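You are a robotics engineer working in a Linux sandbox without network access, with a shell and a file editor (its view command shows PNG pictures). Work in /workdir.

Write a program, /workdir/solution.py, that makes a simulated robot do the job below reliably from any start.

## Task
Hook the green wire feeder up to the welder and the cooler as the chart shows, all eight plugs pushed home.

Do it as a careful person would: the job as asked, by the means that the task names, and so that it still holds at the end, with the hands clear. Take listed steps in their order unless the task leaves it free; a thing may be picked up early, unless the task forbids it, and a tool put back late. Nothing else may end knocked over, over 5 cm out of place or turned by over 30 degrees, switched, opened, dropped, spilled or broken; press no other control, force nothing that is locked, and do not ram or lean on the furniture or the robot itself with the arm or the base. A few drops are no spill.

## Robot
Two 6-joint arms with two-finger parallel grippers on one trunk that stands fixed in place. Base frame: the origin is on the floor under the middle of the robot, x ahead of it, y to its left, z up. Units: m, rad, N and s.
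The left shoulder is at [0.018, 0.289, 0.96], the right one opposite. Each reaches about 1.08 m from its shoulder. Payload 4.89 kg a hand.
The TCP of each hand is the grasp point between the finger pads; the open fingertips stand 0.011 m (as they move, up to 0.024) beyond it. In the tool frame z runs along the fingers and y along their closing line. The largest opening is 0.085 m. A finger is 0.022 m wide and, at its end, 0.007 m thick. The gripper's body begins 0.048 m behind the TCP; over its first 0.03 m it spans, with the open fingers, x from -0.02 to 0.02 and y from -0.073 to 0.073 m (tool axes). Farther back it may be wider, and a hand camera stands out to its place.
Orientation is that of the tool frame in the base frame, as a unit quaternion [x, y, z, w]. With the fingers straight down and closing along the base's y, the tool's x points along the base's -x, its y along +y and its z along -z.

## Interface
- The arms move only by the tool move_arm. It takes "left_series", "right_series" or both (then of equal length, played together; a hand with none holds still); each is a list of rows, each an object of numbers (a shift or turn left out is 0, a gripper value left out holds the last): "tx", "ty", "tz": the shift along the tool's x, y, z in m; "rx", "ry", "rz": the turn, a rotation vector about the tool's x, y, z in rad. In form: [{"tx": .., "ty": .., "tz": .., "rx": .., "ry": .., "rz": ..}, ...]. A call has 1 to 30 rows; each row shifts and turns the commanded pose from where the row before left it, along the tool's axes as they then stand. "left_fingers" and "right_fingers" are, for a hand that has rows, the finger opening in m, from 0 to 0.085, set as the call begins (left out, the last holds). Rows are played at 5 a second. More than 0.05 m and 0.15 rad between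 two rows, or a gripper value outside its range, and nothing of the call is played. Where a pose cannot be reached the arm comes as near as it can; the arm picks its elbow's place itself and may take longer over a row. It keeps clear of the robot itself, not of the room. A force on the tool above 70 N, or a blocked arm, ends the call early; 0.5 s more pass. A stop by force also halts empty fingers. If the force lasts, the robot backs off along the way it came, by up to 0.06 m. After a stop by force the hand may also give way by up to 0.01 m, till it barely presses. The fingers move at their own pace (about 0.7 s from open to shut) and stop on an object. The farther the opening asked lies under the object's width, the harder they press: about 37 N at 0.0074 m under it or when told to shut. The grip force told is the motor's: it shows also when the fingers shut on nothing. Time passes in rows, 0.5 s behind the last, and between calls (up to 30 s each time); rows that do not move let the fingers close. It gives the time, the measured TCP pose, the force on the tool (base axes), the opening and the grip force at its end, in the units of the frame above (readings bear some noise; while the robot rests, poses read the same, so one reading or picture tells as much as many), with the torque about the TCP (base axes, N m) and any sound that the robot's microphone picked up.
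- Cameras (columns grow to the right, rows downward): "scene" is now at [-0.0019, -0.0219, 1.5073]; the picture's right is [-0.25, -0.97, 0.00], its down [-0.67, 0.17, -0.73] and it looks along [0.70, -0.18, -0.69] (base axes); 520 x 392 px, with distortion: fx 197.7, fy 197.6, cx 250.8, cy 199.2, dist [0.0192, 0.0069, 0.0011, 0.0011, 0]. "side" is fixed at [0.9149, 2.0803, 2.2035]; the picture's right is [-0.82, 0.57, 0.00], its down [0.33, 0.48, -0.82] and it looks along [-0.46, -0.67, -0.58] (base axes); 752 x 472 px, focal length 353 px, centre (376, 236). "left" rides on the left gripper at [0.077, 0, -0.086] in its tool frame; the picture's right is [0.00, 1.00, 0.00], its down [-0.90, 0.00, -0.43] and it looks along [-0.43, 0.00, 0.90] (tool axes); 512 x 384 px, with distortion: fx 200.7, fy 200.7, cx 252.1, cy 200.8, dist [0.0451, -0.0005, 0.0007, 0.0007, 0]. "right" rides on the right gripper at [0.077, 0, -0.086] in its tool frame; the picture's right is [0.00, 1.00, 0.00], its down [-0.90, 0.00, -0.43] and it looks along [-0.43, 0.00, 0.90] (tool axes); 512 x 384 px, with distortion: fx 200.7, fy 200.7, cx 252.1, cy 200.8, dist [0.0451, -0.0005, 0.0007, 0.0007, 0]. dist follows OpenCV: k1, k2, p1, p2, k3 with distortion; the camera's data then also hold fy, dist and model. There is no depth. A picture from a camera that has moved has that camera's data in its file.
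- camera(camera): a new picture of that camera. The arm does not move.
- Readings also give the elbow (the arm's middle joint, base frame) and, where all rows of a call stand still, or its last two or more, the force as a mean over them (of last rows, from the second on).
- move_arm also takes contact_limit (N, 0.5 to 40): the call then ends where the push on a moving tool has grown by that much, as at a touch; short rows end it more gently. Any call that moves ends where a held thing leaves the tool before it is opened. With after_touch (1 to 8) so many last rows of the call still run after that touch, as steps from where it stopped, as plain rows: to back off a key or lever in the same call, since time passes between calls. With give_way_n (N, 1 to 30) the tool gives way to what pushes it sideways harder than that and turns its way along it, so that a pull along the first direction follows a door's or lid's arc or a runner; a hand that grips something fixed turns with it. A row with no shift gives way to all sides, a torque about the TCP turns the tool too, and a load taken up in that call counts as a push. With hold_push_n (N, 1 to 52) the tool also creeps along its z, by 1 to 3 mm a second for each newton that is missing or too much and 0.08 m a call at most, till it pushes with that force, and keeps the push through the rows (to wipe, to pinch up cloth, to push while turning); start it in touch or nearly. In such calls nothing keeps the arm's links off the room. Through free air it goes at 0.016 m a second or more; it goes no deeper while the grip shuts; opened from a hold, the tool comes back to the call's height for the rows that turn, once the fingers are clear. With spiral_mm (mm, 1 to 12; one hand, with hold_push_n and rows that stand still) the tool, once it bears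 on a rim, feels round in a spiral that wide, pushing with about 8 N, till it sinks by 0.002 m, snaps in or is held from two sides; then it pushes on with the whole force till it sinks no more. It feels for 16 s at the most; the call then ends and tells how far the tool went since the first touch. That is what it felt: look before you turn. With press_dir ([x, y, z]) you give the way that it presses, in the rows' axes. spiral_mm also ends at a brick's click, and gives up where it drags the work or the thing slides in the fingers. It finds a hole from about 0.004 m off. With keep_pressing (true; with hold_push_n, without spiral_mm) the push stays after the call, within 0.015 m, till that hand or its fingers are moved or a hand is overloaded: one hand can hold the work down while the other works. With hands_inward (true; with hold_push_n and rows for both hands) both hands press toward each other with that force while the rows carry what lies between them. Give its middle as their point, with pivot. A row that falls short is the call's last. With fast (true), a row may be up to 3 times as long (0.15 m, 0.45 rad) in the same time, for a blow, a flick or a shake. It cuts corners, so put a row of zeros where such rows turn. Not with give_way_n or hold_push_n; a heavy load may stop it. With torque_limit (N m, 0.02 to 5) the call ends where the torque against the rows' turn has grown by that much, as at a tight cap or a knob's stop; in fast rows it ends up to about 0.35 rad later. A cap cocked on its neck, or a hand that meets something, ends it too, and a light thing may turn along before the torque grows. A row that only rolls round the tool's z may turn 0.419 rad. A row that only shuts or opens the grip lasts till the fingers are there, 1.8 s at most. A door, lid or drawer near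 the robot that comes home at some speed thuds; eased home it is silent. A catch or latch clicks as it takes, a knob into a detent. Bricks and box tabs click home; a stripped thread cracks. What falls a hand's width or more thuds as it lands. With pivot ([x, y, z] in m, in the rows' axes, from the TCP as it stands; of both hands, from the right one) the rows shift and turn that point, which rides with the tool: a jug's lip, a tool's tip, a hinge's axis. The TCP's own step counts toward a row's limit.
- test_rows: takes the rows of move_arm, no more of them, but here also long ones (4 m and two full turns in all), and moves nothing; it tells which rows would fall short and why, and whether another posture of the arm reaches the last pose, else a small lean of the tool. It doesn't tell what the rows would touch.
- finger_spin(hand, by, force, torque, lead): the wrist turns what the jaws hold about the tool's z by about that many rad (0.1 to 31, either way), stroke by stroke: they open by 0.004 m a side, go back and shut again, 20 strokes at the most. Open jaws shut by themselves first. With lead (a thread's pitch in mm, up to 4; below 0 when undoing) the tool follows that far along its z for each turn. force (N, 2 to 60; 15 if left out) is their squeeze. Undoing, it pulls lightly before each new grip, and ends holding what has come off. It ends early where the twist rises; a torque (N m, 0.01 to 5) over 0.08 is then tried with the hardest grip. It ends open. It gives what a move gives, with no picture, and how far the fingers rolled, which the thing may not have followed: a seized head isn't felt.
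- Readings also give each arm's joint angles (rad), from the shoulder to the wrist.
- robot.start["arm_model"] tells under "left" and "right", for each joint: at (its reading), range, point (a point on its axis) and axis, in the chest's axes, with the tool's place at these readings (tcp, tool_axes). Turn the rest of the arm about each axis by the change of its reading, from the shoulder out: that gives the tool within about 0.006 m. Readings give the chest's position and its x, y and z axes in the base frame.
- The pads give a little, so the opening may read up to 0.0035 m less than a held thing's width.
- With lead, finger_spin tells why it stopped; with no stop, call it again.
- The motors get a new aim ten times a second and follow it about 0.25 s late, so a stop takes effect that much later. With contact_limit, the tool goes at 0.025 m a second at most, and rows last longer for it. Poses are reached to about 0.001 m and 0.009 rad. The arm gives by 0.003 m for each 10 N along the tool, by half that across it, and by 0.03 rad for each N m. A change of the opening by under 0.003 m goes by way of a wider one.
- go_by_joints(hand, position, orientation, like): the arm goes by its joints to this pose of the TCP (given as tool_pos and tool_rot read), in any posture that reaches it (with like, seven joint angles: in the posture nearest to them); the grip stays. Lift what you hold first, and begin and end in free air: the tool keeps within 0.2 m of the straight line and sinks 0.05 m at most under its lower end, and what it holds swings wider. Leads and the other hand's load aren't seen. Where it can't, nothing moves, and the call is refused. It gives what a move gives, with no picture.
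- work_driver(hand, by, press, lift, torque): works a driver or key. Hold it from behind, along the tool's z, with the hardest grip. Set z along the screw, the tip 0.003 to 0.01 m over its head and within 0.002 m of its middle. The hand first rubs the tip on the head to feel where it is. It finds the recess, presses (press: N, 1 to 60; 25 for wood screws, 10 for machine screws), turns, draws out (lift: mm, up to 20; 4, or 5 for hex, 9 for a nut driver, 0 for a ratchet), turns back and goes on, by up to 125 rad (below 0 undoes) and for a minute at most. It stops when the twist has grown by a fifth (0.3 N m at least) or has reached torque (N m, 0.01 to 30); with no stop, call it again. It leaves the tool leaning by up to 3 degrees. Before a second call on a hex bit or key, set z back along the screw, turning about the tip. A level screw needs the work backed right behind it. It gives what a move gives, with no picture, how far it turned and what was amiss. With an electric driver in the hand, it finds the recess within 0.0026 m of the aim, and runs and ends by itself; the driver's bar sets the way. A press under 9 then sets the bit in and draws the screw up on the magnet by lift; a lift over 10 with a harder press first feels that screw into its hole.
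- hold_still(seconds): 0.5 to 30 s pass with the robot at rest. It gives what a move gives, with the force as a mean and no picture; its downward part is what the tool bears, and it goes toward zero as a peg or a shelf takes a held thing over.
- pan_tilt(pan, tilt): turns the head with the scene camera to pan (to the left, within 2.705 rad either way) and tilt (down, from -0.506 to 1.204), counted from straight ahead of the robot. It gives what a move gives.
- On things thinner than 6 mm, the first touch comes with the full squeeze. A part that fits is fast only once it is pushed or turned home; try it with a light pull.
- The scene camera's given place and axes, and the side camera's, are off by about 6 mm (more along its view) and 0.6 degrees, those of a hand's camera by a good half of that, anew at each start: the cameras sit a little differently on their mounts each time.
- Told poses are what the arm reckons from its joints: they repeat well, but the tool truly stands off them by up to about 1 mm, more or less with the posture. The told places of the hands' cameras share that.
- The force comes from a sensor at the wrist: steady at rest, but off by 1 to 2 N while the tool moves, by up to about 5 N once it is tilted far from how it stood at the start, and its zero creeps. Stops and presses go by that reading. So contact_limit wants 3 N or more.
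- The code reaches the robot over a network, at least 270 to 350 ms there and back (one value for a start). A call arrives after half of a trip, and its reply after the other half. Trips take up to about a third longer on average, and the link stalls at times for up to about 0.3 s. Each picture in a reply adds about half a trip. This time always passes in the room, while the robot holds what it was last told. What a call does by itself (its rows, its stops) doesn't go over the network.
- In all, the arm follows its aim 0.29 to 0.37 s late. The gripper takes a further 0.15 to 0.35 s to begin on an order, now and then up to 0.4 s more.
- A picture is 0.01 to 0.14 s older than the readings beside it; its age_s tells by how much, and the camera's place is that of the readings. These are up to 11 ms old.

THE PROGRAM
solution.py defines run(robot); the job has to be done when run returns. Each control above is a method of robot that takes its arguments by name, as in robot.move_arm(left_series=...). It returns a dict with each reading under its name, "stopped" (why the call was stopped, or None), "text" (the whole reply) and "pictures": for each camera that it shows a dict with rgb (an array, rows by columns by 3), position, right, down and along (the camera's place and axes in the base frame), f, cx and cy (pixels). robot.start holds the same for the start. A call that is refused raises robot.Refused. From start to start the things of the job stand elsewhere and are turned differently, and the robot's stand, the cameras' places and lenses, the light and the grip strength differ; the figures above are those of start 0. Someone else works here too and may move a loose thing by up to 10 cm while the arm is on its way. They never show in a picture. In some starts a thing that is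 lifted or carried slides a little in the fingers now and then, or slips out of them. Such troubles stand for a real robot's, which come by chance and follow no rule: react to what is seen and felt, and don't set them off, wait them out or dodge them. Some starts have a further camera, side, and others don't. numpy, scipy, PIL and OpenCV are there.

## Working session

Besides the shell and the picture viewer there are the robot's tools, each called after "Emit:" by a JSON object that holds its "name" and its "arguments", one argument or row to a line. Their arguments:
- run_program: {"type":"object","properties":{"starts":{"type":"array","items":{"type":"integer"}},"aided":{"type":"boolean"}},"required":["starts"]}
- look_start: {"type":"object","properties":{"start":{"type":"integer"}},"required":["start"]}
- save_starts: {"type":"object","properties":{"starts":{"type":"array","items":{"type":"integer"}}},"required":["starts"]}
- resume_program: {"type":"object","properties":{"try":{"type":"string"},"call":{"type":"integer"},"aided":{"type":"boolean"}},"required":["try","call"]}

Start 0 reads:
clock: 0.0
left_tool_pos: [0.4483, 0.154, 1.2096]
left_tool_rot: [0.0, 1.0, 0.0, 0.0]
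left_contact_force: [0.0, 0.0, 0.0]
left_wrist_torque: [0.0, 0.0, 0.0]
left_finger_gap: 0.0853
left_gripper_force: 0.0
left_joint angles: [0.312, -0.082, 0.0, 1.478, 1.396, 1.571, 0.312]
left_elbow: [0.025, 0.4241, 1.3839]
right_tool_pos: [0.5356, -0.282, 1.1696]
right_tool_rot: [0.0, 1.0, 0.0, 0.0]
right_contact_force: [0.0, 0.0, 0.0]
right_wrist_torque: [0.0, 0.0, 0.0]
right_finger_gap: 0.0853
right_gripper_force: 0.0
right_joint angles: [0.009, -0.033, 0.0, 1.536, 1.503, 1.571, 0.007]
right_elbow: [0.046, -0.4129, 1.385]
chest position: [-0.0001, -0.0, 0.9601]
chest axes: [[1.0, 0.0, 0.0], [0.0, 1.0, 0.0], [0.0, 0.0, 1.0]]
head pan, tilt: [-0.255, 0.757]
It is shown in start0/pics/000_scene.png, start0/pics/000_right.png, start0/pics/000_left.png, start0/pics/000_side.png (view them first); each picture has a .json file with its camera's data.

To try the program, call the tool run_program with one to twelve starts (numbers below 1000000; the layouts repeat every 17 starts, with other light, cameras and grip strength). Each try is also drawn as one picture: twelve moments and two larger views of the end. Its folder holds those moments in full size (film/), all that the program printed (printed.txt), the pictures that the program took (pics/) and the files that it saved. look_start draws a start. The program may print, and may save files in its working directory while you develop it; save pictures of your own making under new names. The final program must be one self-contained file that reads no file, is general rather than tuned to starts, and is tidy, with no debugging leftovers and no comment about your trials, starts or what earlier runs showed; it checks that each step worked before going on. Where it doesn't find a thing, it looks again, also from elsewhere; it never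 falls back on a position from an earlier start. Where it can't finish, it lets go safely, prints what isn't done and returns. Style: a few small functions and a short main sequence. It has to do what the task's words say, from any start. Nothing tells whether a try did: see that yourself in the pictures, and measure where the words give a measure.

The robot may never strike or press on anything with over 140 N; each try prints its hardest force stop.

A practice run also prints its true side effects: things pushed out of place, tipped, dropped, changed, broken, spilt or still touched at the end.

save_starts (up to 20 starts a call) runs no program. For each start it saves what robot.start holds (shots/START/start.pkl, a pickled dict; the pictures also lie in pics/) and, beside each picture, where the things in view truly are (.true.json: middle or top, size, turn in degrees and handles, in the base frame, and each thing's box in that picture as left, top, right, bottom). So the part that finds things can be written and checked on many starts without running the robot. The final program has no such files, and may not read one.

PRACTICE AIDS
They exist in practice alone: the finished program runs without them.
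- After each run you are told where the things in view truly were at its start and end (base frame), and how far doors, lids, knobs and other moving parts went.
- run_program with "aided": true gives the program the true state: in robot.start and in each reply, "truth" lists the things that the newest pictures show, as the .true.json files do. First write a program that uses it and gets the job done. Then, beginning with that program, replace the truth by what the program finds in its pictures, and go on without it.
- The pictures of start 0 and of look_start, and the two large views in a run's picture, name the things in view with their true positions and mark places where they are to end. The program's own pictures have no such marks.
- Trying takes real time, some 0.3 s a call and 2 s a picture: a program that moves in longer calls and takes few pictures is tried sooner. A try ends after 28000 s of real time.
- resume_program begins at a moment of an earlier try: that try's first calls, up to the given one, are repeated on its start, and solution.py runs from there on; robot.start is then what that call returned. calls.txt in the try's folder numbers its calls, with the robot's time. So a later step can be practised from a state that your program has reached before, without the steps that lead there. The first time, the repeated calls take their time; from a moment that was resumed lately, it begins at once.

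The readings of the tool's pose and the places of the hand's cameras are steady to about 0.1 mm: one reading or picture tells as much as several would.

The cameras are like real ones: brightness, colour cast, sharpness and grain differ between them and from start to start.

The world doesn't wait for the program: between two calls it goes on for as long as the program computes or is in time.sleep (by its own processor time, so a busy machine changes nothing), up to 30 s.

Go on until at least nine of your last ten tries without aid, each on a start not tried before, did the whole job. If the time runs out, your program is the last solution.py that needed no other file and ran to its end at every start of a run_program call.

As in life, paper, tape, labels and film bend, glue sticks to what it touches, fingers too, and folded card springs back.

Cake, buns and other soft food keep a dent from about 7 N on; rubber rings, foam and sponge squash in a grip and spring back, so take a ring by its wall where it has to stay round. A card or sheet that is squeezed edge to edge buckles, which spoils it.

```bash
cd /workdir; ls -laR . | head -50; for f in start0/pics/*.json; do echo $f; cat $f; echo; done; nproc; free -g; python3 -V
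```

```text
.:
total 16
drwxr-xr-x  4 agent agent 4096 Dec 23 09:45 .
drwxr-xr-x 22 root  root  4096 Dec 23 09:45 ..
drwxr-xr-x  2 agent agent 4096 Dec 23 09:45 pics
drwxr-xr-x  3 agent agent 4096 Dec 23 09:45 start0

./pics:
total 8
drwxr-xr-x 2 agent agent 4096 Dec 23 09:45 .
drwxr-xr-x 4 agent agent 4096 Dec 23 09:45 ..

./start0:
total 12
drwxr-xr-x 3 agent agent 4096 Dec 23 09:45 .
drwxr-xr-x 4 agent agent 4096 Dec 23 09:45 ..
drwxr-xr-x 2 agent agent 4096 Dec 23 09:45 pics

./start0/pics:
total 1300
drwxr-xr-x 2 agent agent   4096 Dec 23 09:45 .
drwxr-xr-x 3 agent agent   4096 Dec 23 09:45 ..
-rw-r--r-- 1 agent agent    271 Jan  1  1970 000_left.json
-rw-r--r-- 1 agent agent 257632 Jan  1  1970 000_left.png
-rw-r--r-- 1 agent agent    270 Jan  1  1970 000_right.json
-rw-r--r-- 1 agent agent 253337 Jan  1  1970 000_right.png
-rw-r--r-- 1 agent agent    277 Jan  1  1970 000_scene.json
-rw-r--r-- 1 agent agent 296366 Jan  1  1970 000_scene.png
-rw-r--r-- 1 agent agent    197 Jan  1  1970 000_side.json
-rw-r--r-- 1 agent agent 493594 Jan  1  1970 000_side.png
start0/pics/000_left.json
{"position": [0.372, 0.1538, 1.296], "right": [0.0019, 1.0, 0.0011], "down": [0.9025, -0.0022, 0.4307], "along": [0.4307, 0.0002, -0.9025], "f": 200.7, "cx": 252.1, "cy": 200.8, "fy": 200.7, "dist": [0.0451, -0.0005, 0.0007, 0.0007, 0], "model": "radial", "age_s": 0.023}
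start0/pics/000_right.json
{"position": [0.4589, -0.2825, 1.255], "right": [0.0015, 1.0, 0.0016], "down": [0.9023, -0.002, 0.431], "along": [0.431, 0.0008, -0.9023], "f": 200.7, "cx": 252.1, "cy": 200.8, "fy": 200.7, "dist": [0.0451, -0.0005, 0.0007, 0.0007, 0], "model": "radial", "age_s": 0.046}
start0/pics/000_scene.json
{"position": [-0.0019, -0.0219, 1.5073], "right": [-0.2515, -0.9679, 0.0], "down": [-0.665, 0.1728, -0.7266], "along": [0.7032, -0.1827, -0.6871], "f": 197.7, "cx": 250.8, "cy": 199.2, "fy": 197.6, "dist": [0.0192, 0.0069, 0.0011, 0.0011, 0], "model": "radial", "age_s": 0.042}
start0/pics/000_side.json
{"position": [0.9149, 2.0803, 2.2035], "right": [-0.8233, 0.5675, 0.0], "down": [0.3288, 0.477, -0.8151], "along": [-0.4626, -0.6711, -0.5793], "f": 353.3, "cx": 376.0, "cy": 236.0, "age_s": 0.047}
2
               total        used        free      shared  buff/cache   available
Mem:               3           0           3           0           0           3
Swap:              0           0           0
Python 3.13.15
```

View /workdir/start0/pics/000_scene.png

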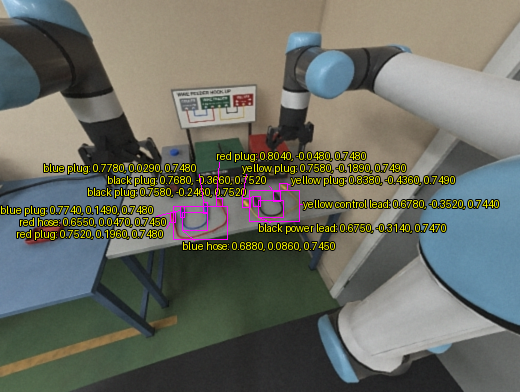

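View /workdir/start0/pics/000_right.png

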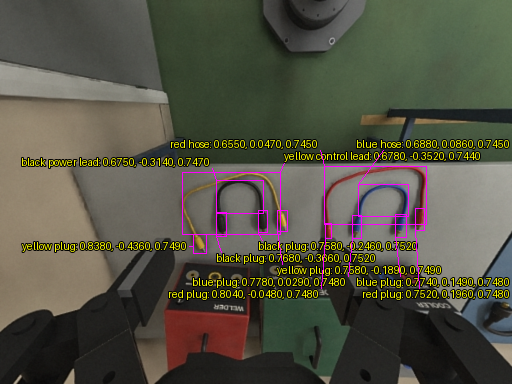

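View /workdir/start0/pics/000_left.png

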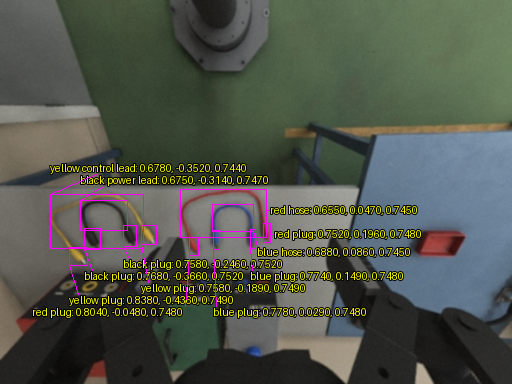

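View /workdir/start0/pics/000_side.png

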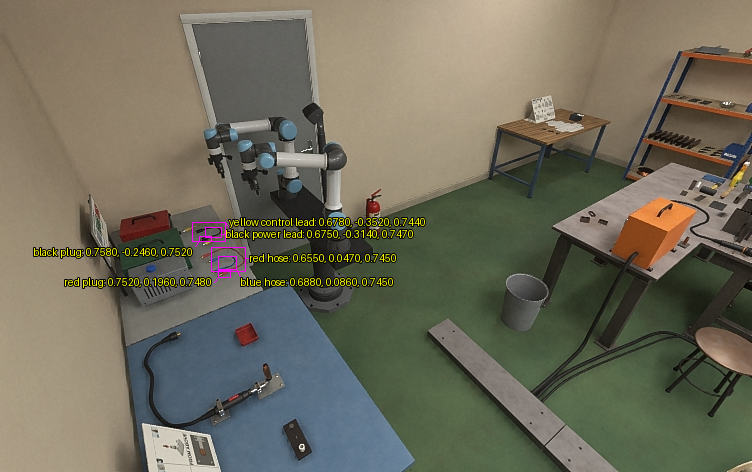

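Emit:
{"name": "save_starts", "arguments": {
  "starts": [0,1,2,3,4,5,6,7,8,9,10,11,12,13,14,15,16]
}}

```text
shots/0: start.pkl, pics/000_scene.true.json, pics/000_right.true.json, pics/000_left.true.json, pics/000_side.true.json
shots/1: start.pkl, pics/000_scene.true.json, pics/000_right.true.json, pics/000_left.true.json, pics/000_side.true.json
shots/2: start.pkl, pics/000_scene.true.json, pics/000_right.true.json, pics/000_left.true.json, pics/000_side.true.json
shots/3: start.pkl, pics/000_scene.true.json, pics/000_right.true.json, pics/000_left.true.json, pics/000_side.true.json
shots/4: start.pkl, pics/000_scene.true.json, pics/000_right.true.json, pics/000_left.true.json, pics/000_side.true.json
shots/5: start.pkl, pics/000_scene.true.json, pics/000_right.true.json, pics/000_left.true.json, pics/000_side.true.json
shots/6: start.pkl, pics/000_scene.true.json, pics/000_right.true.json, pics/000_left.true.json, pics/000_side.true.json
shots/7: start.pkl, pics/000_scene.true.json, pics/000_right.true.json, pics/000_left.true.json, pics/000_side.true.json
shots/8: start.pkl, pics/000_scene.true.json, pics/000_right.true.json, pics/000_left.true.json, pics/000_side.true.json
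shots/9: start.pkl, pics/000_scene.true.json, pics/000_right.true.json, pics/000_left.true.json, pics/000_side.true.json
shots/10: start.pkl, pics/000_scene.true.json, pics/000_right.true.json, pics/000_left.true.json, pics/000_side.true.json
shots/11: start.pkl, pics/000_scene.true.json, pics/000_right.true.json, pics/000_left.true.json, pics/000_side.true.json
shots/12: start.pkl, pics/000_scene.true.json, pics/000_right.true.json, pics/000_left.true.json, pics/000_side.true.json
shots/13: start.pkl, pics/000_scene.true.json, pics/000_right.true.json, pics/000_left.true.json, pics/000_side.true.json
shots/14: start.pkl, pics/000_scene.true.json, pics/000_right.true.json, pics/000_left.true.json, pics/000_side.true.json
shots/15: start.pkl, pics/000_scene.true.json, pics/000_right.true.json, pics/000_left.true.json, pics/000_side.true.json
shots/16: start.pkl, pics/000_scene.true.json, pics/000_right.true.json, pics/000_left.true.json, pics/000_side.true.json
```

```bash
cd /workdir; ls -R shots/0; cat shots/0/pics/000_right.true.json; echo; python3 -c "
import pickle
s=pickle.load(open('shots/0/start.pkl','rb'))
for k,v in s.items():
    if k=='pictures':
        for c,p in v.items(): print(c,{a:(b.shape if a=='rgb' else b) for a,b in p.items()})
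    else: print(k,':',v)
"; pip list 2>/dev/null
```

```text
shots/0:
pics
start.pkl

shots/0/pics:
000_left.json
000_left.png
000_left.true.json
000_right.json
000_right.png
000_right.true.json
000_scene.json
000_scene.png
000_scene.true.json
000_side.json
000_side.png
000_side.true.json
{"time_s": 0.0, "things": [{"name": "black power lead", "centre": [0.675, -0.314, 0.747], "corners": [[0.721, -0.249, 0.752], [0.65, -0.273, 0.745], [0.657, -0.358, 0.745], [0.732, -0.369, 0.752]], "top_z": 0.752, "box": [216, 180, 263, 213]}, {"name": "black plug", "centre": [0.758, -0.246, 0.752], "size": [0.025, 0.025, 0.077], "yaw": -85.0, "tilt": 90, "foot_top_z": [0.74, 0.765], "box": [258, 210, 267, 232]}, {"name": "black plug", "centre": [0.768, -0.366, 0.752], "size": [0.025, 0.025, 0.077], "yaw": -85.0, "tilt": 90, "foot_top_z": [0.74, 0.765], "box": [216, 212, 226, 236]}, {"name": "yellow control lead", "centre": [0.678, -0.352, 0.744], "corners": [[0.725, -0.2, 0.749], [0.625, -0.249, 0.743], [0.694, -0.468, 0.743], [0.806, -0.447, 0.749]], "top_z": 0.749, "box": [182, 172, 280, 234]}, {"name": "yellow plug", "centre": [0.758, -0.189, 0.749], "size": [0.019, 0.019, 0.072], "yaw": -72.0, "tilt": 90, "foot_top_z": [0.74, 0.759], "box": [277, 210, 287, 231]}, {"name": "yellow plug", "centre": [0.838, -0.436, 0.749], "size": [0.019, 0.019, 0.072], "yaw": -72.0, "tilt": 90, "foot_top_z": [0.74, 0.759], "box": [193, 234, 206, 253]}, {"name": "blue hose", "centre": [0.688, 0.086, 0.745], "corners": [[0.738, 0.148, 0.748], [0.667, 0.129, 0.744], [0.67, 0.042, 0.744], [0.742, 0.028, 0.748]], "top_z": 0.748, "box": [358, 184, 408, 216]}, {"name": "blue plug", "centre": [0.774, 0.149, 0.748], "size": [0.017, 0.017, 0.076], "yaw": -88.0, "tilt": 90, "foot_top_z": [0.74, 0.757], "box":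 [395, 214, 406, 237]}, {"name": "blue plug", "centre": [0.778, 0.029, 0.748], "size": [0.017, 0.017, 0.076], "yaw": -88.0, "tilt": 90, "foot_top_z": [0.74, 0.757], "box": [352, 215, 361, 238]}, {"name": "red hose", "centre": [0.655, 0.047, 0.745], "corners": [[0.717, 0.189, 0.748], [0.612, 0.15, 0.744], [0.651, -0.057, 0.744], [0.769, -0.056, 0.748]], "top_z": 0.748, "box": [324, 166, 426, 224]}, {"name": "red plug", "centre": [0.752, 0.196, 0.748], "size": [0.017, 0.017, 0.076], "yaw": -78.0, "tilt": 90, "foot_top_z": [0.74, 0.757], "box": [415, 208, 424, 230]}, {"name": "red plug", "centre": [0.804, -0.048, 0.748], "size": [0.017, 0.017, 0.076], "yaw": -78.0, "tilt": 90, "foot_top_z": [0.74, 0.757], "box": [325, 223, 331, 238]}]}
stopped : None
text : clock: 0.0
left_tool_pos: [0.4483, 0.154, 1.2096]
left_tool_rot: [0.0, 1.0, 0.0, 0.0]
left_contact_force: [0.0, 0.0, 0.0]
left_wrist_torque: [0.0, 0.0, 0.0]
left_finger_gap: 0.0853
left_gripper_force: 0.0
left_joint angles: [0.312, -0.082, 0.0, 1.478, 1.396, 1.571, 0.312]
left_elbow: [0.025, 0.4241, 1.3839]
right_tool_pos: [0.5356, -0.282, 1.1696]
right_tool_rot: [0.0, 1.0, 0.0, 0.0]
right_contact_force: [0.0, 0.0, 0.0]
right_wrist_torque: [0.0, 0.0, 0.0]
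right_finger_gap: 0.0853
right_gripper_force: 0.0
right_joint angles: [0.009, -0.033, 0.0, 1.536, 1.503, 1.571, 0.007]
right_elbow: [0.046, -0.4129, 1.385]
chest position: [-0.0001, -0.0, 0.9601]
chest axes: [[1.0, 0.0, 0.0], [0.0, 1.0, 0.0], [0.0, 0.0, 1.0]]
head pan, tilt: [-0.255, 0.757]
clock : 0.0
left_tool_pos : [0.4483, 0.154, 1.2096]
left_tool_rot : [0.0, 1.0, 0.0, 0.0]
left_contact_force : [0.0, 0.0, 0.0]
left_wrist_torque : [0.0, 0.0, 0.0]
left_finger_gap : 0.0853
left_gripper_force : 0.0
left_joint angles : [0.312, -0.082, 0.0, 1.478, 1.396, 1.571, 0.312]
left_elbow : [0.025, 0.4241, 1.3839]
right_tool_pos : [0.5356, -0.282, 1.1696]
right_tool_rot : [0.0, 1.0, 0.0, 0.0]
right_contact_force : [0.0, 0.0, 0.0]
right_wrist_torque : [0.0, 0.0, 0.0]
right_finger_gap : 0.0853
right_gripper_force : 0.0
right_joint angles : [0.009, -0.033, 0.0, 1.536, 1.503, 1.571, 0.007]
right_elbow : [0.046, -0.4129, 1.385]
chest position : [-0.0001, -0.0, 0.9601]
chest axes : [[1.0, 0.0, 0.0], [0.0, 1.0, 0.0], [0.0, 0.0, 1.0]]
head pan, tilt : [-0.255, 0.757]
scene {'position': array([-0.0019, -0.0219,  1.5073]), 'right': array([-0.2515, -0.9679,  0.    ]), 'down': array([-0.665 ,  0.1728, -0.7266]), 'along': array([ 0.7032, -0.1827, -0.6871]), 'f': 197.7, 'cx': 250.8, 'cy': 199.2, 'fy': 197.6, 'dist': array([0.0192, 0.0069, 0.0011, 0.0011, 0.    ]), 'model': 'radial', 'age_s': 0.042, 'rgb': (392, 520, 3)}
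right {'position': array([ 0.4589, -0.2825,  1.255 ]), 'right': array([0.0015, 1.    , 0.0016]), 'down': array([ 0.9023, -0.002 ,  0.431 ]), 'along': array([ 4.310e-01,  8.000e-04, -9.023e-01]), 'f': 200.7, 'cx': 252.1, 'cy': 200.8, 'fy': 200.7, 'dist': array([ 0.0451, -0.0005,  0.0007,  0.0007,  0.    ]), 'model': 'radial', 'age_s': 0.046, 'rgb': (384, 512, 3)}
left {'position': array([0.372 , 0.1538, 1.296 ]), 'right': array([0.0019, 1.    , 0.0011]), 'down': array([ 0.9025, -0.0022,  0.4307]), 'along': array([ 4.307e-01,  2.000e-04, -9.025e-01]), 'f': 200.7, 'cx': 252.1, 'cy': 200.8, 'fy': 200.7, 'dist': array([ 0.0451, -0.0005,  0.0007,  0.0007,  0.    ]), 'model': 'radial', 'age_s': 0.023, 'rgb': (384, 512, 3)}
side {'position': array([0.9149, 2.0803, 2.2035]), 'right': array([-0.8233,  0.5675,  0.    ]), 'down': array([ 0.3288,  0.477 , -0.8151]), 'along': array([-0.4626, -0.6711, -0.5793]), 'f': 353.3, 'cx': 376.0, 'cy': 236.0, 'age_s': 0.047, 'rgb': (472, 752, 3)}
arm_model : {'left': {'at': [0.31172, -0.08151, 0.0, 1.47777, 1.39609, 1.57062, 0.31172], 'range': [[-2.96706, 2.96706], [-1.65806, 1.95477], [0.0, 0.0], [0.03491, 2.86234], [-1.15192, 4.76475], [-2.96706, 2.96706], [-3.05433, 3.05433]], 'point': [[0.06, 0.42, 0.0], [0.0177, 0.2886, 0.0], [0.0177, 0.2886, 0.0], [0.0249, 0.424, 0.4236], [0.3923, 0.3056, 0.4917], [0.3534, 0.1847, 0.4917], [0.4486, 0.154, 0.3917]], 'axis': [[0.0, 0.0, -1.0], [0.3066, 0.9518, 0.0], [0.0, 0.0, 0.0], [0.3066, 0.9518, 0.0], [-0.3066, -0.9518, 0.0], [0.9518, -0.3066, -0.0001], [0.0001, 0.0002, 1.0]], 'slides': [False, False, False, False, False, False, False], 'tcp': [0.4485, 0.154, 0.2496], 'tool_axes': [[-1.0, 0.0, 0.0001], [0.0, 1.0, -0.0002], [-0.0001, -0.0002, -1.0]]}, 'right': {'at': [0.00838, -0.03403, 0.0, 1.53641, 1.5029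, 1.57045, 0.00785], 'range': [[-2.96706, 2.96706], [-1.65806, 1.95477], [0.0, 0.0], [0.03491, 2.86234], [-1.15192, 4.76475], [-2.96706, 2.96706], [-3.05433, 3.05433]], 'point': [[0.06, -0.42, 0.0], [0.0589, -0.282, 0.0], [0.0589, -0.282, 0.0], [0.0455, -0.4131, 0.4248], [0.4366, -0.4099, 0.4515], [0.4355, -0.2829, 0.4515], [0.5356, -0.282, 0.3515]], 'axis': [[0.0, 0.0, 1.0], [-0.0083, 1.0, 0.0], [0.0, 0.0, 0.0], [-0.0083, 1.0, 0.0], [0.0083, -1.0, 0.0], [-1.0, -0.0083, -0.0004], [0.0004, 0.0003, -1.0]], 'slides': [False, False, False, False, False, False, False], 'tcp': [0.5356, -0.282, 0.2095], 'tool_axes': [[-1.0, -0.0005, -0.0004], [-0.0005, 1.0, 0.0003], [0.0004, 0.0003, -1.0]]}}
```

```bash
cd /workdir; mkdir -p dev view; cat > dev/mont.py <<'E'
import pickle,cv2,numpy as np,sys
def tile(ims,cols):
    h=max(i.shape[0] for i in ims);w=max(i.shape[1] for i in ims)
    rows=(len(ims)+cols-1)//cols
    o=np.zeros((rows*h,cols*w,3),np.uint8)
    for k,i in enumerate(ims):
        o[k//cols*h:k//cols*h+i.shape[0],k%cols*w:k%cols*w+i.shape[1]]=i
    return o
if __name__=='__main__':
    for cam in ['scene','right','left']:
        ims=[]
        for s in range(17):
            st=pickle.load(open(f'shots/{s}/start.pkl','rb'))
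            im=st['pictures'][cam]['rgb'][:,:,::-1].copy()
            cv2.putText(im,str(s),(5,25),0,0.9,(0,255,255),2)
            ims.append(im)
            if cam=='scene': print(s,st['left_tool_pos'],st['right_tool_pos'],st['chest position'],st['head pan, tilt'],list(st['pictures']), st['pictures']['scene']['f'],st['pictures']['left']['f'],st['pictures']['left']['rgb'].shape)
        cv2.imwrite(f'view/{cam}_a.png',tile(ims[:9],3));cv2.imwrite(f'view/{cam}_b.png',tile(ims[9:],3))
E
python3 dev/mont.py
```

```text
0 [0.4483, 0.154, 1.2096] [0.5356, -0.282, 1.1696] [-0.0001, -0.0, 0.9601] [-0.255, 0.757] ['scene', 'right', 'left', 'side'] 197.7 200.7 (384, 512, 3)
1 [0.4465, 0.1607, 1.2084] [0.4926, -0.2678, 1.1953] [0.0001, -0.0001, 0.96] [-0.037, 0.745] ['scene', 'right', 'left', 'side'] 241.7 200.7 (384, 512, 3)
2 [0.4655, 0.0936, 1.1528] [0.5108, -0.3844, 1.1084] [0.0, 0.0, 0.9598] [-0.234, 0.73] ['scene', 'right', 'left', 'side'] 216.7 200.7 (384, 512, 3)
3 [0.3834, 0.0609, 1.2131] [0.6202, -0.39, 1.1508] [0.0001, 0.0002, 0.9599] [-0.225, 0.702] ['scene', 'right', 'left', 'side'] 222.7 200.7 (384, 512, 3)
4 [0.3874, 0.0158, 1.2026] [0.4626, -0.469, 1.1631] [-0.0001, 0.0001, 0.9599] [-0.316, 0.684] ['scene', 'right', 'left', 'side'] 238.9 200.7 (384, 512, 3)
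5 [0.3883, -0.0063, 1.1973] [0.485, -0.4518, 1.1389] [-0.0001, -0.0001, 0.96] [-0.33, 0.695] ['scene', 'right', 'left', 'side'] 200.7 200.7 (384, 512, 3)
6 [0.3872, 0.0232, 1.1889] [0.5058, -0.3208, 1.1332] [0.0, -0.0002, 0.9601] [-0.304, 0.712] ['scene', 'right', 'left', 'side'] 237.8 200.7 (384, 512, 3)
7 [0.5558, 0.074, 1.1072] [0.6656, -0.412, 1.106] [-0.0001, 0.0, 0.96] [-0.164, 0.672] ['scene', 'right', 'left', 'side'] 194.3 200.7 (384, 512, 3)
8 [0.4692, 0.0691, 1.1852] [0.4903, -0.2721, 1.1554] [-0.0, -0.0, 0.96] [0.016, 0.646] ['scene', 'right', 'left', 'side'] 235.6 200.7 (384, 512, 3)
9 [0.4733, 0.0348, 1.1809] [0.5095, -0.4857, 1.2021] [-0.0, 0.0002, 0.9599] [-0.305, 0.703] ['scene', 'right', 'left', 'side'] 266.7 200.7 (384, 512, 3)
10 [0.5527, 0.0915, 1.1238] [0.6045, -0.4393, 1.1639] [-0.0001, -0.0, 0.9599] [-0.248, 0.712] ['scene', 'right', 'left', 'side'] 207.6 200.7 (384, 512, 3)
11 [0.4682, 0.0772, 1.1521] [0.6321, -0.3839, 1.1301] [-0.0, -0.0001, 0.9601] [-0.262, 0.756] ['scene', 'right', 'left', 'side'] 207.8 200.7 (384, 512, 3)
12 [0.5475, 0.1216, 1.1177] [0.4613, -0.4275, 1.1561] [-0.0001, 0.0001, 0.9601] [-0.319, 0.744] ['scene', 'right', 'left', 'side'] 219.3 200.7 (384, 512, 3)
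13 [0.4702, 0.0612, 1.1733] [0.5136, -0.3156, 1.1062] [-0.0001, -0.0002, 0.9599] [-0.033, 0.654] ['scene', 'right', 'left', 'side'] 261.0 200.7 (384, 512, 3)
14 [0.4694, 0.0699, 1.1467] [0.5234, -0.5256, 1.1282] [-0.0, -0.0001, 0.9599] [-0.403, 0.702] ['scene', 'right', 'left', 'side'] 223.6 200.7 (384, 512, 3)
15 [0.5438, 0.1362, 1.1336] [0.488, -0.274, 1.1056] [-0.0, 0.0, 0.9601] [-0.199, 0.571] ['scene', 'right', 'left', 'side'] 268.5 200.7 (384, 512, 3)
16 [0.4703, 0.0612, 1.1793] [0.5246, -0.4752, 1.1402] [-0.0, 0.0001, 0.9599] [-0.187, 0.682] ['scene', 'right', 'left', 'side'] 268.9 200.7 (384, 512, 3)
```

View /workdir/view/scene_a.png

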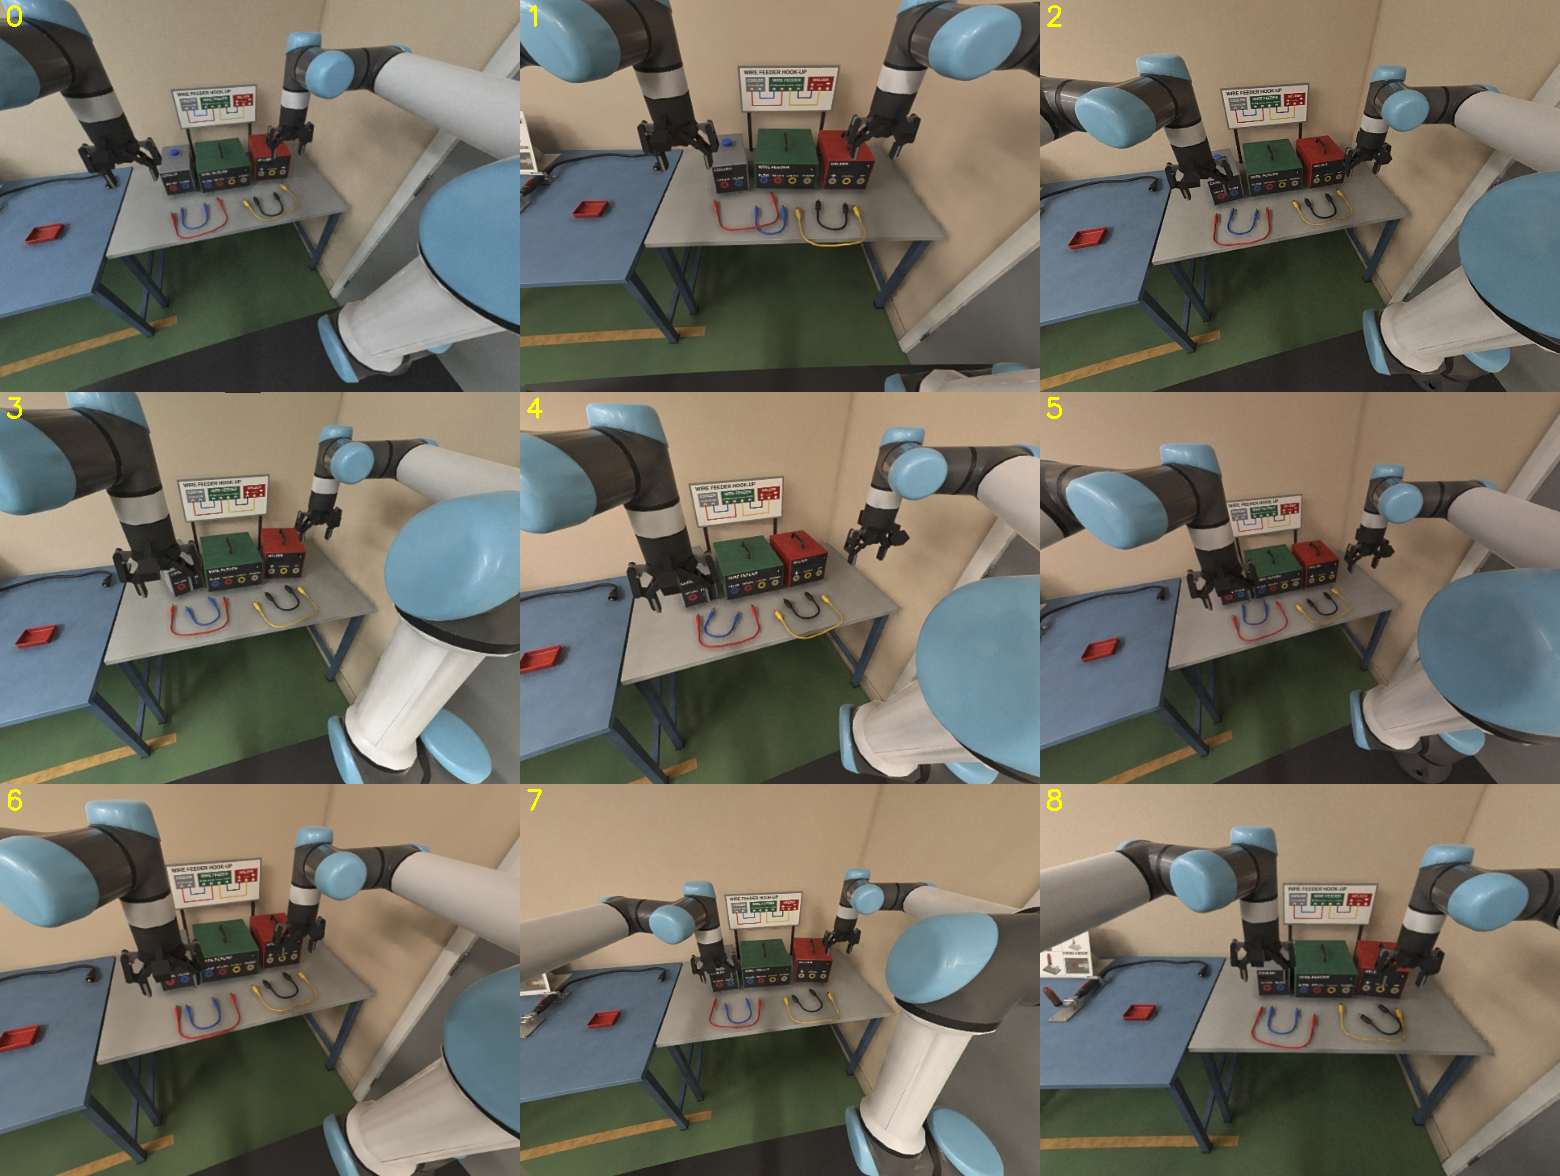

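View /workdir/view/scene_b.png

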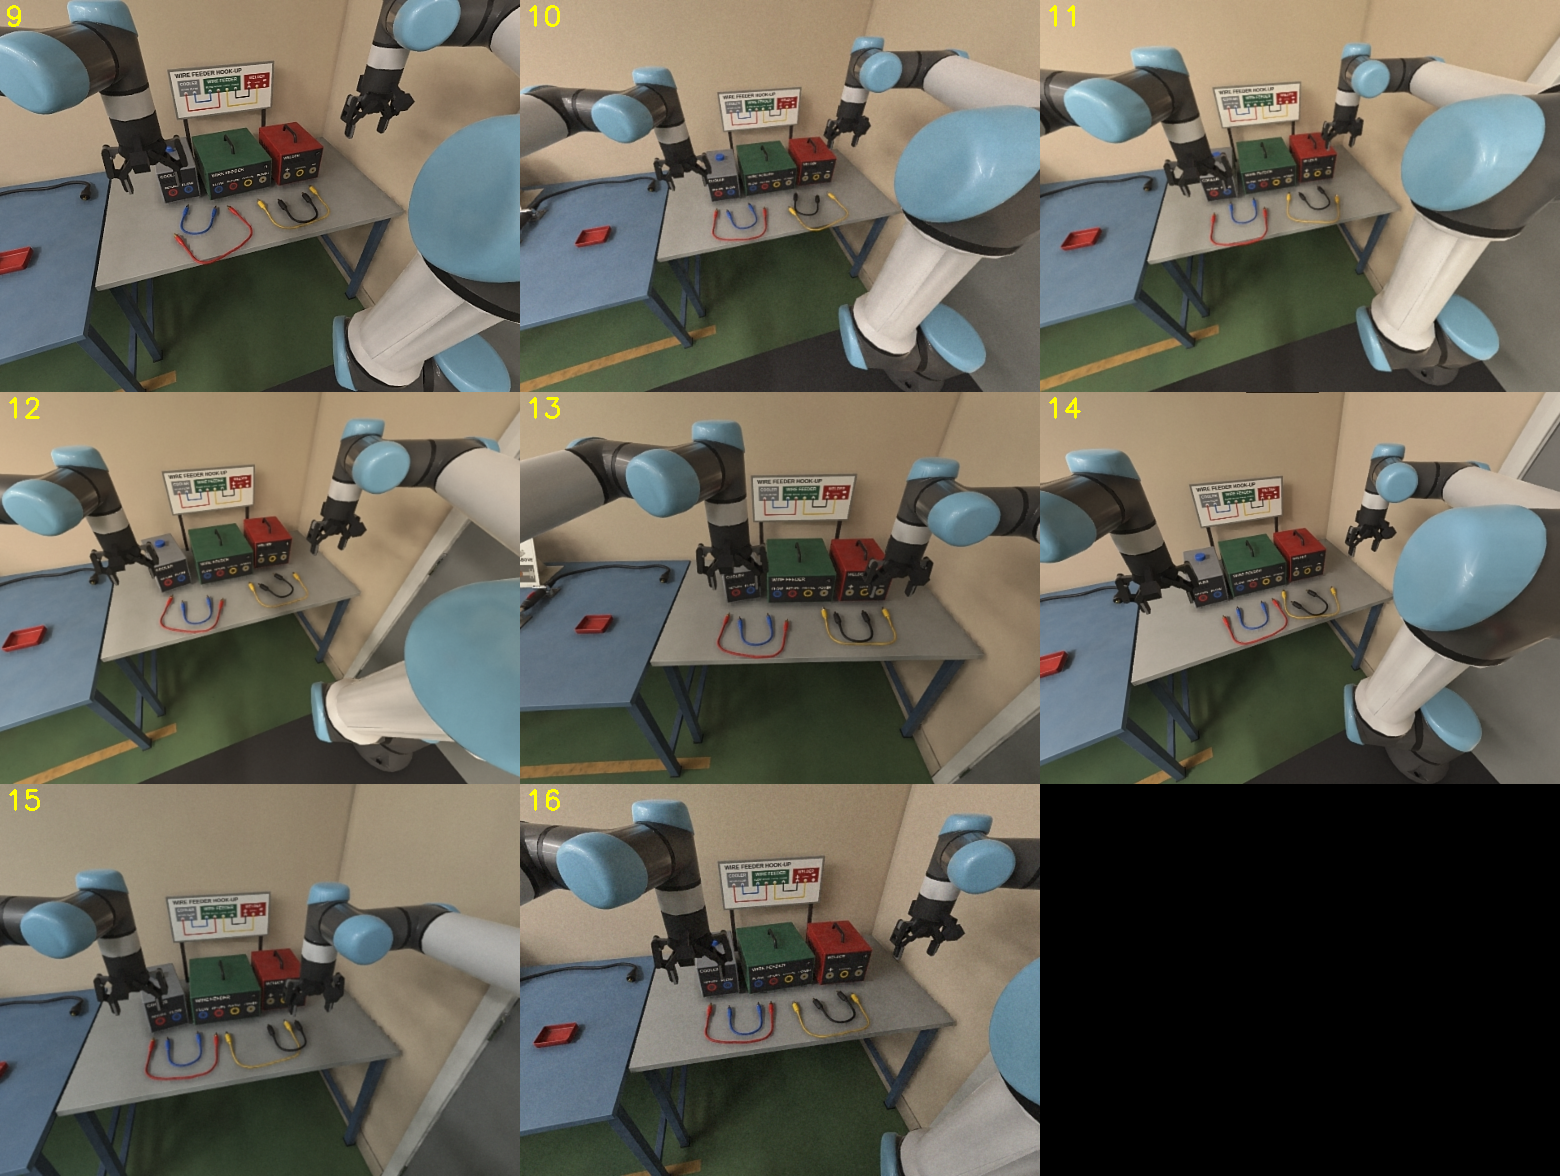

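View /workdir/view/right_a.png

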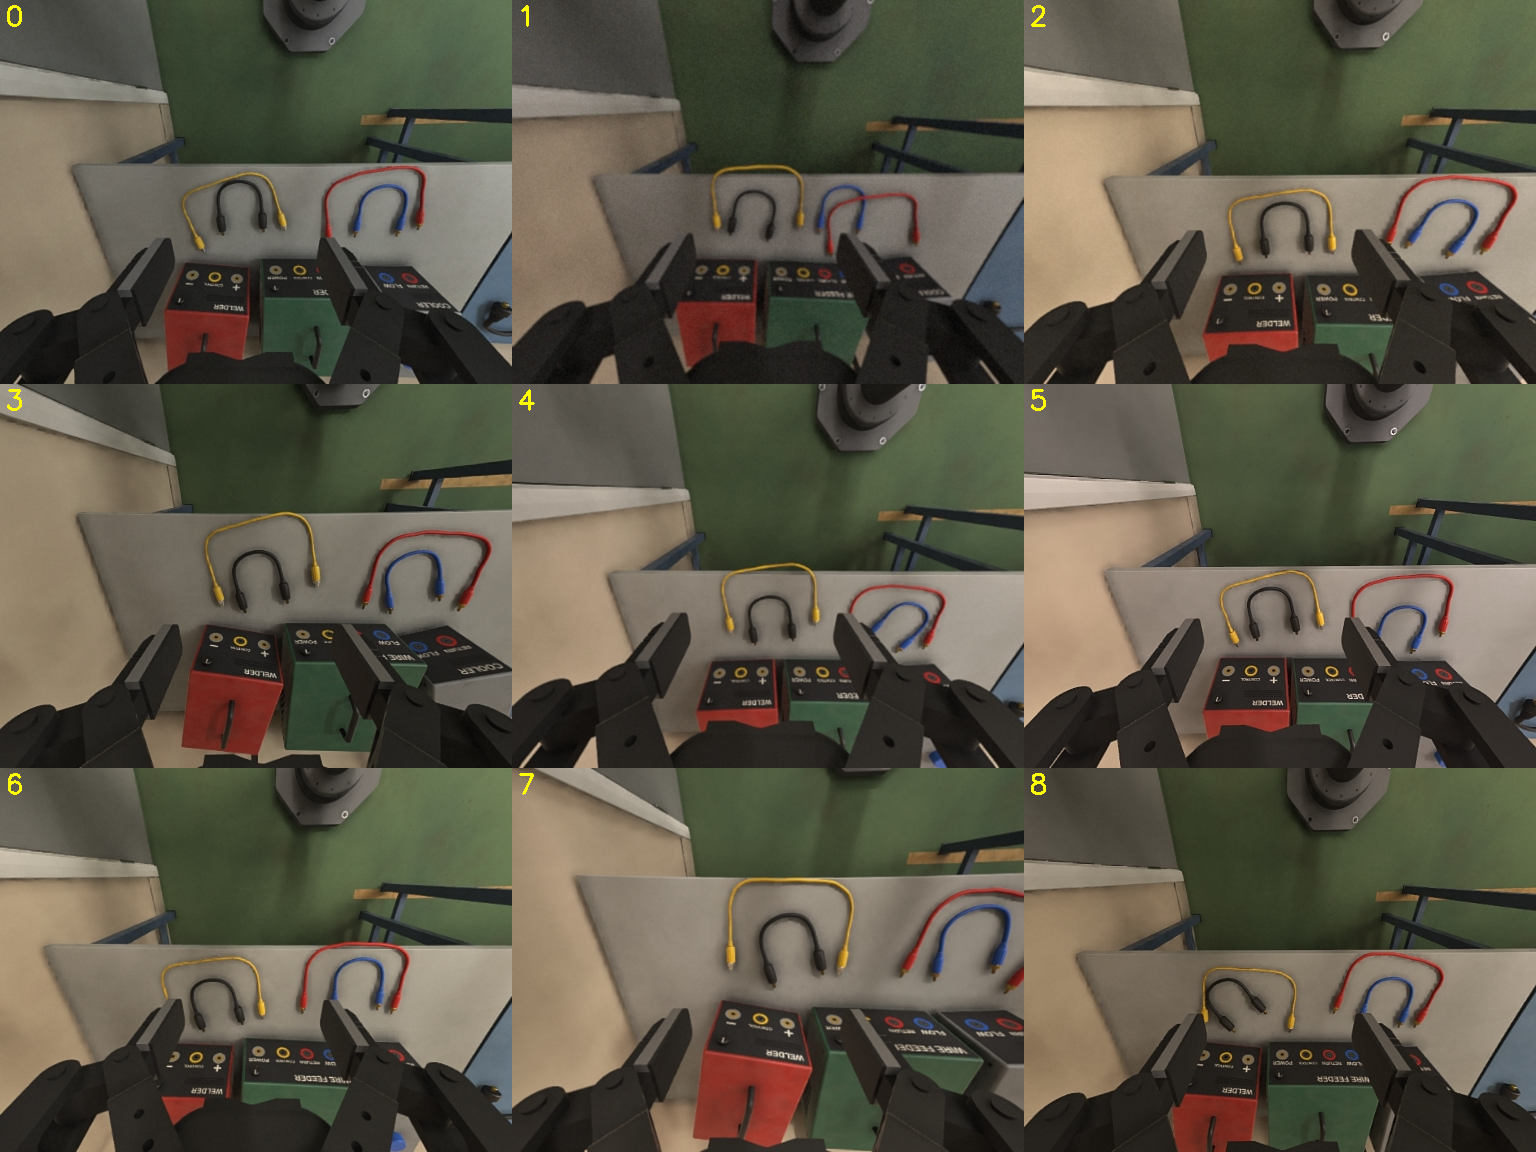

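```bash
cd /workdir; python3 -c "
import json
for s in range(17):
    T={}
    for c in ['scene','right','left','side']:
        for t in json.load(open(f'shots/{s}/pics/000_{c}.true.json'))['things']:
            T[(t['name'],tuple(t['centre']))]=t
    print(s,' | '.join(f\"{k[0][:3]} {t['centre'][0]:.3f},{t['centre'][1]:.3f},{t['centre'][2]:.3f} {t['yaw']:.0f}/{t['tilt']}\" for k,t in sorted(T.items()) if 'plug' in k[0]), {k[0] for k in T if 'plug' not in k[0] and 'lead' not in k[0] and 'hose' not in k[0]})
"
```

```text
0 bla 0.758,-0.246,0.752 -85/90 | bla 0.768,-0.366,0.752 -85/90 | blu 0.774,0.149,0.748 -88/90 | blu 0.778,0.029,0.748 -88/90 | red 0.752,0.196,0.748 -78/90 | red 0.804,-0.048,0.748 -78/90 | yel 0.758,-0.189,0.749 -72/90 | yel 0.838,-0.436,0.749 -72/90 set()
1 bla 0.752,-0.365,0.752 -101/90 | bla 0.776,-0.247,0.752 -102/90 | blu 0.749,-0.090,0.748 -91/90 | blu 0.750,0.030,0.748 -91/90 | red 0.797,0.214,0.748 -73/90 | red 0.844,-0.046,0.748 -80/90 | yel 0.735,-0.154,0.749 -89/90 | yel 0.741,-0.410,0.749 -89/90 set()
2 bla 0.779,-0.297,0.752 -84/90 | bla 0.792,-0.417,0.752 -84/90 | blu 0.763,-0.025,0.748 -106/90 | blu 0.795,0.091,0.748 -106/90 | red 0.760,-0.083,0.748 -94/90 | red 0.779,0.166,0.748 -94/90 | yel 0.783,-0.234,0.749 -82/90 | yel 0.819,-0.492,0.749 -82/90 set()
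3 bla 0.792,-0.304,0.752 -75/90 | bla 0.823,-0.420,0.752 -75/90 | blu 0.788,0.094,0.748 -70/90 | blu 0.829,-0.019,0.748 -70/90 | red 0.810,-0.084,0.748 -91/90 | red 0.816,0.166,0.748 -91/90 | yel 0.744,-0.228,0.749 -77/90 | yel 0.803,-0.481,0.749 -77/90 set()
4 bla 0.781,-0.380,0.752 -82/90 | bla 0.799,-0.499,0.752 -81/90 | blu 0.773,-0.134,0.748 -119/90 | blu 0.831,-0.029,0.748 -119/90 | red 0.796,-0.216,0.748 -93/90 | red 0.810,0.034,0.748 -93/90 | yel 0.727,-0.313,0.749 -83/90 | yel 0.760,-0.569,0.749 -83/90 set()
5 bla 0.762,-0.395,0.752 -79/90 | bla 0.785,-0.513,0.752 -79/90 | blu 0.827,-0.150,0.748 -96/90 | blu 0.840,-0.030,0.748 -96/90 | red 0.774,0.027,0.748 -83/90 | red 0.804,-0.222,0.748 -83/90 | yel 0.749,-0.323,0.749 -76/90 | yel 0.813,-0.575,0.749 -76/90 set()
6 bla 0.797,-0.357,0.752 -77/90 | bla 0.824,-0.475,0.752 -77/90 | blu 0.742,0.028,0.748 -84/90 | blu 0.755,-0.091,0.748 -84/90 | red 0.754,0.073,0.748 -89/90 | red 0.757,-0.176,0.748 -89/90 | yel 0.780,-0.294,0.749 -83/90 | yel 0.813,-0.552,0.749 -83/90 set()
7 bla 0.774,-0.286,0.752 -73/90 | bla 0.810,-0.400,0.752 -72/90 | blu 0.769,0.102,0.748 -80/90 | blu 0.790,-0.016,0.748 -80/90 | red 0.781,-0.083,0.748 -99/90 | red 0.822,0.164,0.748 -100/90 | yel 0.764,-0.493,0.749 -92/90 | yel 0.773,-0.233,0.749 -92/90 set()
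8 bla 0.754,-0.325,0.752 -55/90 | bla 0.823,-0.423,0.752 -55/90 | blu 0.789,-0.020,0.748 -96/90 | blu 0.801,0.100,0.748 -96/90 | red 0.750,-0.096,0.748 -102/90 | red 0.800,0.149,0.748 -102/90 | yel 0.796,-0.489,0.749 -96/90 | yel 0.822,-0.230,0.749 -96/90 set()
9 bla 0.775,-0.403,0.752 -85/90 | bla 0.786,-0.523,0.752 -85/90 | blu 0.822,-0.118,0.748 -112/90 | blu 0.867,-0.006,0.748 -112/90 | red 0.713,0.038,0.748 -67/90 | red 0.809,-0.192,0.748 -67/90 | yel 0.807,-0.320,0.749 -81/90 | yel 0.831,-0.578,0.749 -88/90 set()
10 bla 0.775,-0.488,0.752 -112/90 | bla 0.820,-0.377,0.752 -112/90 | blu 0.781,-0.002,0.748 -79/90 | blu 0.805,-0.120,0.748 -78/90 | red 0.754,-0.185,0.748 -100/90 | red 0.800,0.061,0.748 -100/90 | yel 0.725,-0.323,0.749 -76/90 | yel 0.787,-0.576,0.749 -76/90 set()
11 bla 0.800,-0.308,0.752 -78/90 | bla 0.825,-0.425,0.752 -78/90 | blu 0.822,-0.051,0.748 -90/90 | blu 0.822,0.069,0.748 -90/90 | red 0.739,-0.093,0.748 -96/90 | red 0.766,0.155,0.748 -96/90 | yel 0.734,-0.484,0.749 -109/90 | yel 0.819,-0.238,0.749 -109/90 set()
12 bla 0.775,-0.366,0.752 -63/90 | bla 0.831,-0.472,0.752 -62/90 | blu 0.773,-0.079,0.748 -91/90 | blu 0.775,0.041,0.748 -91/90 | red 0.731,-0.133,0.748 -114/90 | red 0.832,0.096,0.748 -114/90 | yel 0.804,-0.309,0.749 -89/90 | yel 0.808,-0.569,0.749 -89/90 set()
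13 bla 0.788,-0.298,0.752 -88/90 | bla 0.792,-0.418,0.752 -88/90 | blu 0.775,0.105,0.748 -81/90 | blu 0.793,-0.014,0.748 -81/90 | red 0.756,-0.084,0.748 -100/90 | red 0.802,0.162,0.748 -101/90 | yel 0.817,-0.511,0.749 -91/90 | yel 0.823,-0.251,0.749 -91/90 set()
14 bla 0.721,-0.382,0.752 -65/90 | bla 0.772,-0.491,0.752 -65/90 | blu 0.783,-0.231,0.748 -93/90 | blu 0.789,-0.111,0.748 -93/90 | red 0.755,-0.044,0.748 -84/90 | red 0.781,-0.292,0.748 -84/90 | yel 0.746,-0.604,0.749 -107/90 | yel 0.821,-0.355,0.749 -107/90 set()
15 bla 0.800,-0.272,0.752 -88/90 | bla 0.804,-0.394,0.753 -88/88 | blu 0.812,0.144,0.748 -85/90 | blu 0.822,0.024,0.748 -85/90 | red 0.799,-0.045,0.748 -95/90 | red 0.821,0.204,0.748 -95/90 | yel 0.794,-0.093,0.749 -84/90 | yel 0.820,-0.351,0.749 -85/90 set()
16 bla 0.773,-0.338,0.752 -76/90 | bla 0.802,-0.455,0.752 -76/90 | blu 0.793,-0.098,0.748 -91/90 | blu 0.795,0.023,0.748 -91/90 | red 0.790,-0.146,0.748 -98/90 | red 0.824,0.101,0.748 -98/90 | yel 0.773,-0.245,0.749 -87/90 | yel 0.785,-0.505,0.749 -87/90 set()
```

```bash
cd /workdir; cat > dev/base.py <<'E'
import numpy as np, cv2, pickle
from scipy.spatial.transform import Rotation as Rot

def tool_rot(yaw, tilt):
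    return Rot.from_euler('z', yaw) * Rot.from_euler('y', np.pi - tilt)

class Arm:
    def __init__(s, robot, hand):
        s.robot, s.hand = robot, hand
        s.take(robot.start); s.sync()
    def take(s, r):
        s.r = r
        s.pos = np.array(r[s.hand + '_tool_pos']); s.rot = Rot.from_quat(r[s.hand + '_tool_rot'])
        s.force = np.array(r[s.hand + '_contact_force']); s.gap = r[s.hand + '_finger_gap']
    def sync(s):
        s.cp, s.cr = s.pos.copy(), s.rot
    def rows(s, p, R, step=0.04, turn=0.12):
        d = (s.cr.inv() * R).as_rotvec()
        n = int(max(1, np.ceil(np.linalg.norm(p - s.cp) / step), np.ceil(np.linalg.norm(d) / turn)))
        out = []
        for i in range(n):
            Ri = s.cr * Rot.from_rotvec(d * i / n)
            t = Ri.inv().apply((p - s.cp) / n)
            out.append(dict(zip(('tx','ty','tz','rx','ry','rz'), map(float, [*t, *(d / n)]))))
        return out
    def go(s, p, R=None, fingers=None, step=0.04, still=0, **kw):
        p = np.array(p, float); R = s.cr if R is None else R
        rows = s.rows(p, R, step) + [{'tx':0.0}]*still
        if fingers is not None: kw[s.hand + '_fingers'] = fingers
        for i in range(0, len(rows), 30):
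            r = s.robot.move_arm(**{s.hand + '_series': rows[i:i+30]}, **kw)
            s.take(r)
            if r['stopped']: break
        s.cp, s.cr = p, R
        print(s.hand, 'go', np.round(p,4), '->', s.pos, 'rot err', round((s.rot.inv()*R).magnitude(),4), 'F', s.force, 'gap', s.gap, r['stopped'], list(r.get('pictures',{})), r['clock'])
        if r['stopped']: s.sync()
        return r
    def cam_to(s, c, yaw, tilt, **kw):
        R = tool_rot(yaw, tilt)
        return s.go(np.array(c) - R.apply([0.077,0,-0.086]), R, **kw)
E
cat dev/base.py > solution.py; cat >> solution.py <<'E'
def run(robot):
    L, R = Arm(robot,'left'), Arm(robot,'right')
    d = np.radians
    r = R.cam_to([0.70,-0.33,1.0],0,d(-20)); print(r['text'])
    r = robot.camera(camera='right'); print(r['text'], list(r))
    R.cam_to([0.72,-0.33,0.88],0,d(-10))
    R.cam_to([0.74,-0.39,0.87],0,d(35))
    R.cam_to([0.78,-0.39,0.85],0,d(30))
    R.cam_to([0.74,-0.15,0.87],0,d(35))
    R.cam_to([0.78,-0.15,0.85],0,d(30))
    R.cam_to([0.70,-0.15,1.0],0,d(35))
    R.cam_to([0.80,-0.15,1.05],0,d(65))
    R.cam_to([0.90,-0.15,1.05],0,d(65))
    R.cam_to([0.62,-0.3,0.95],0,d(25))
    L.cam_to([0.70,0.1,0.9],0,d(0))
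    L.cam_to([0.74,0.1,0.87],0,d(35))
    L.cam_to([0.66,0.08,0.95],d(-90),d(55))
    robot.camera(camera='side'); robot.camera(camera='scene')
E
```

```text
(no output)
```

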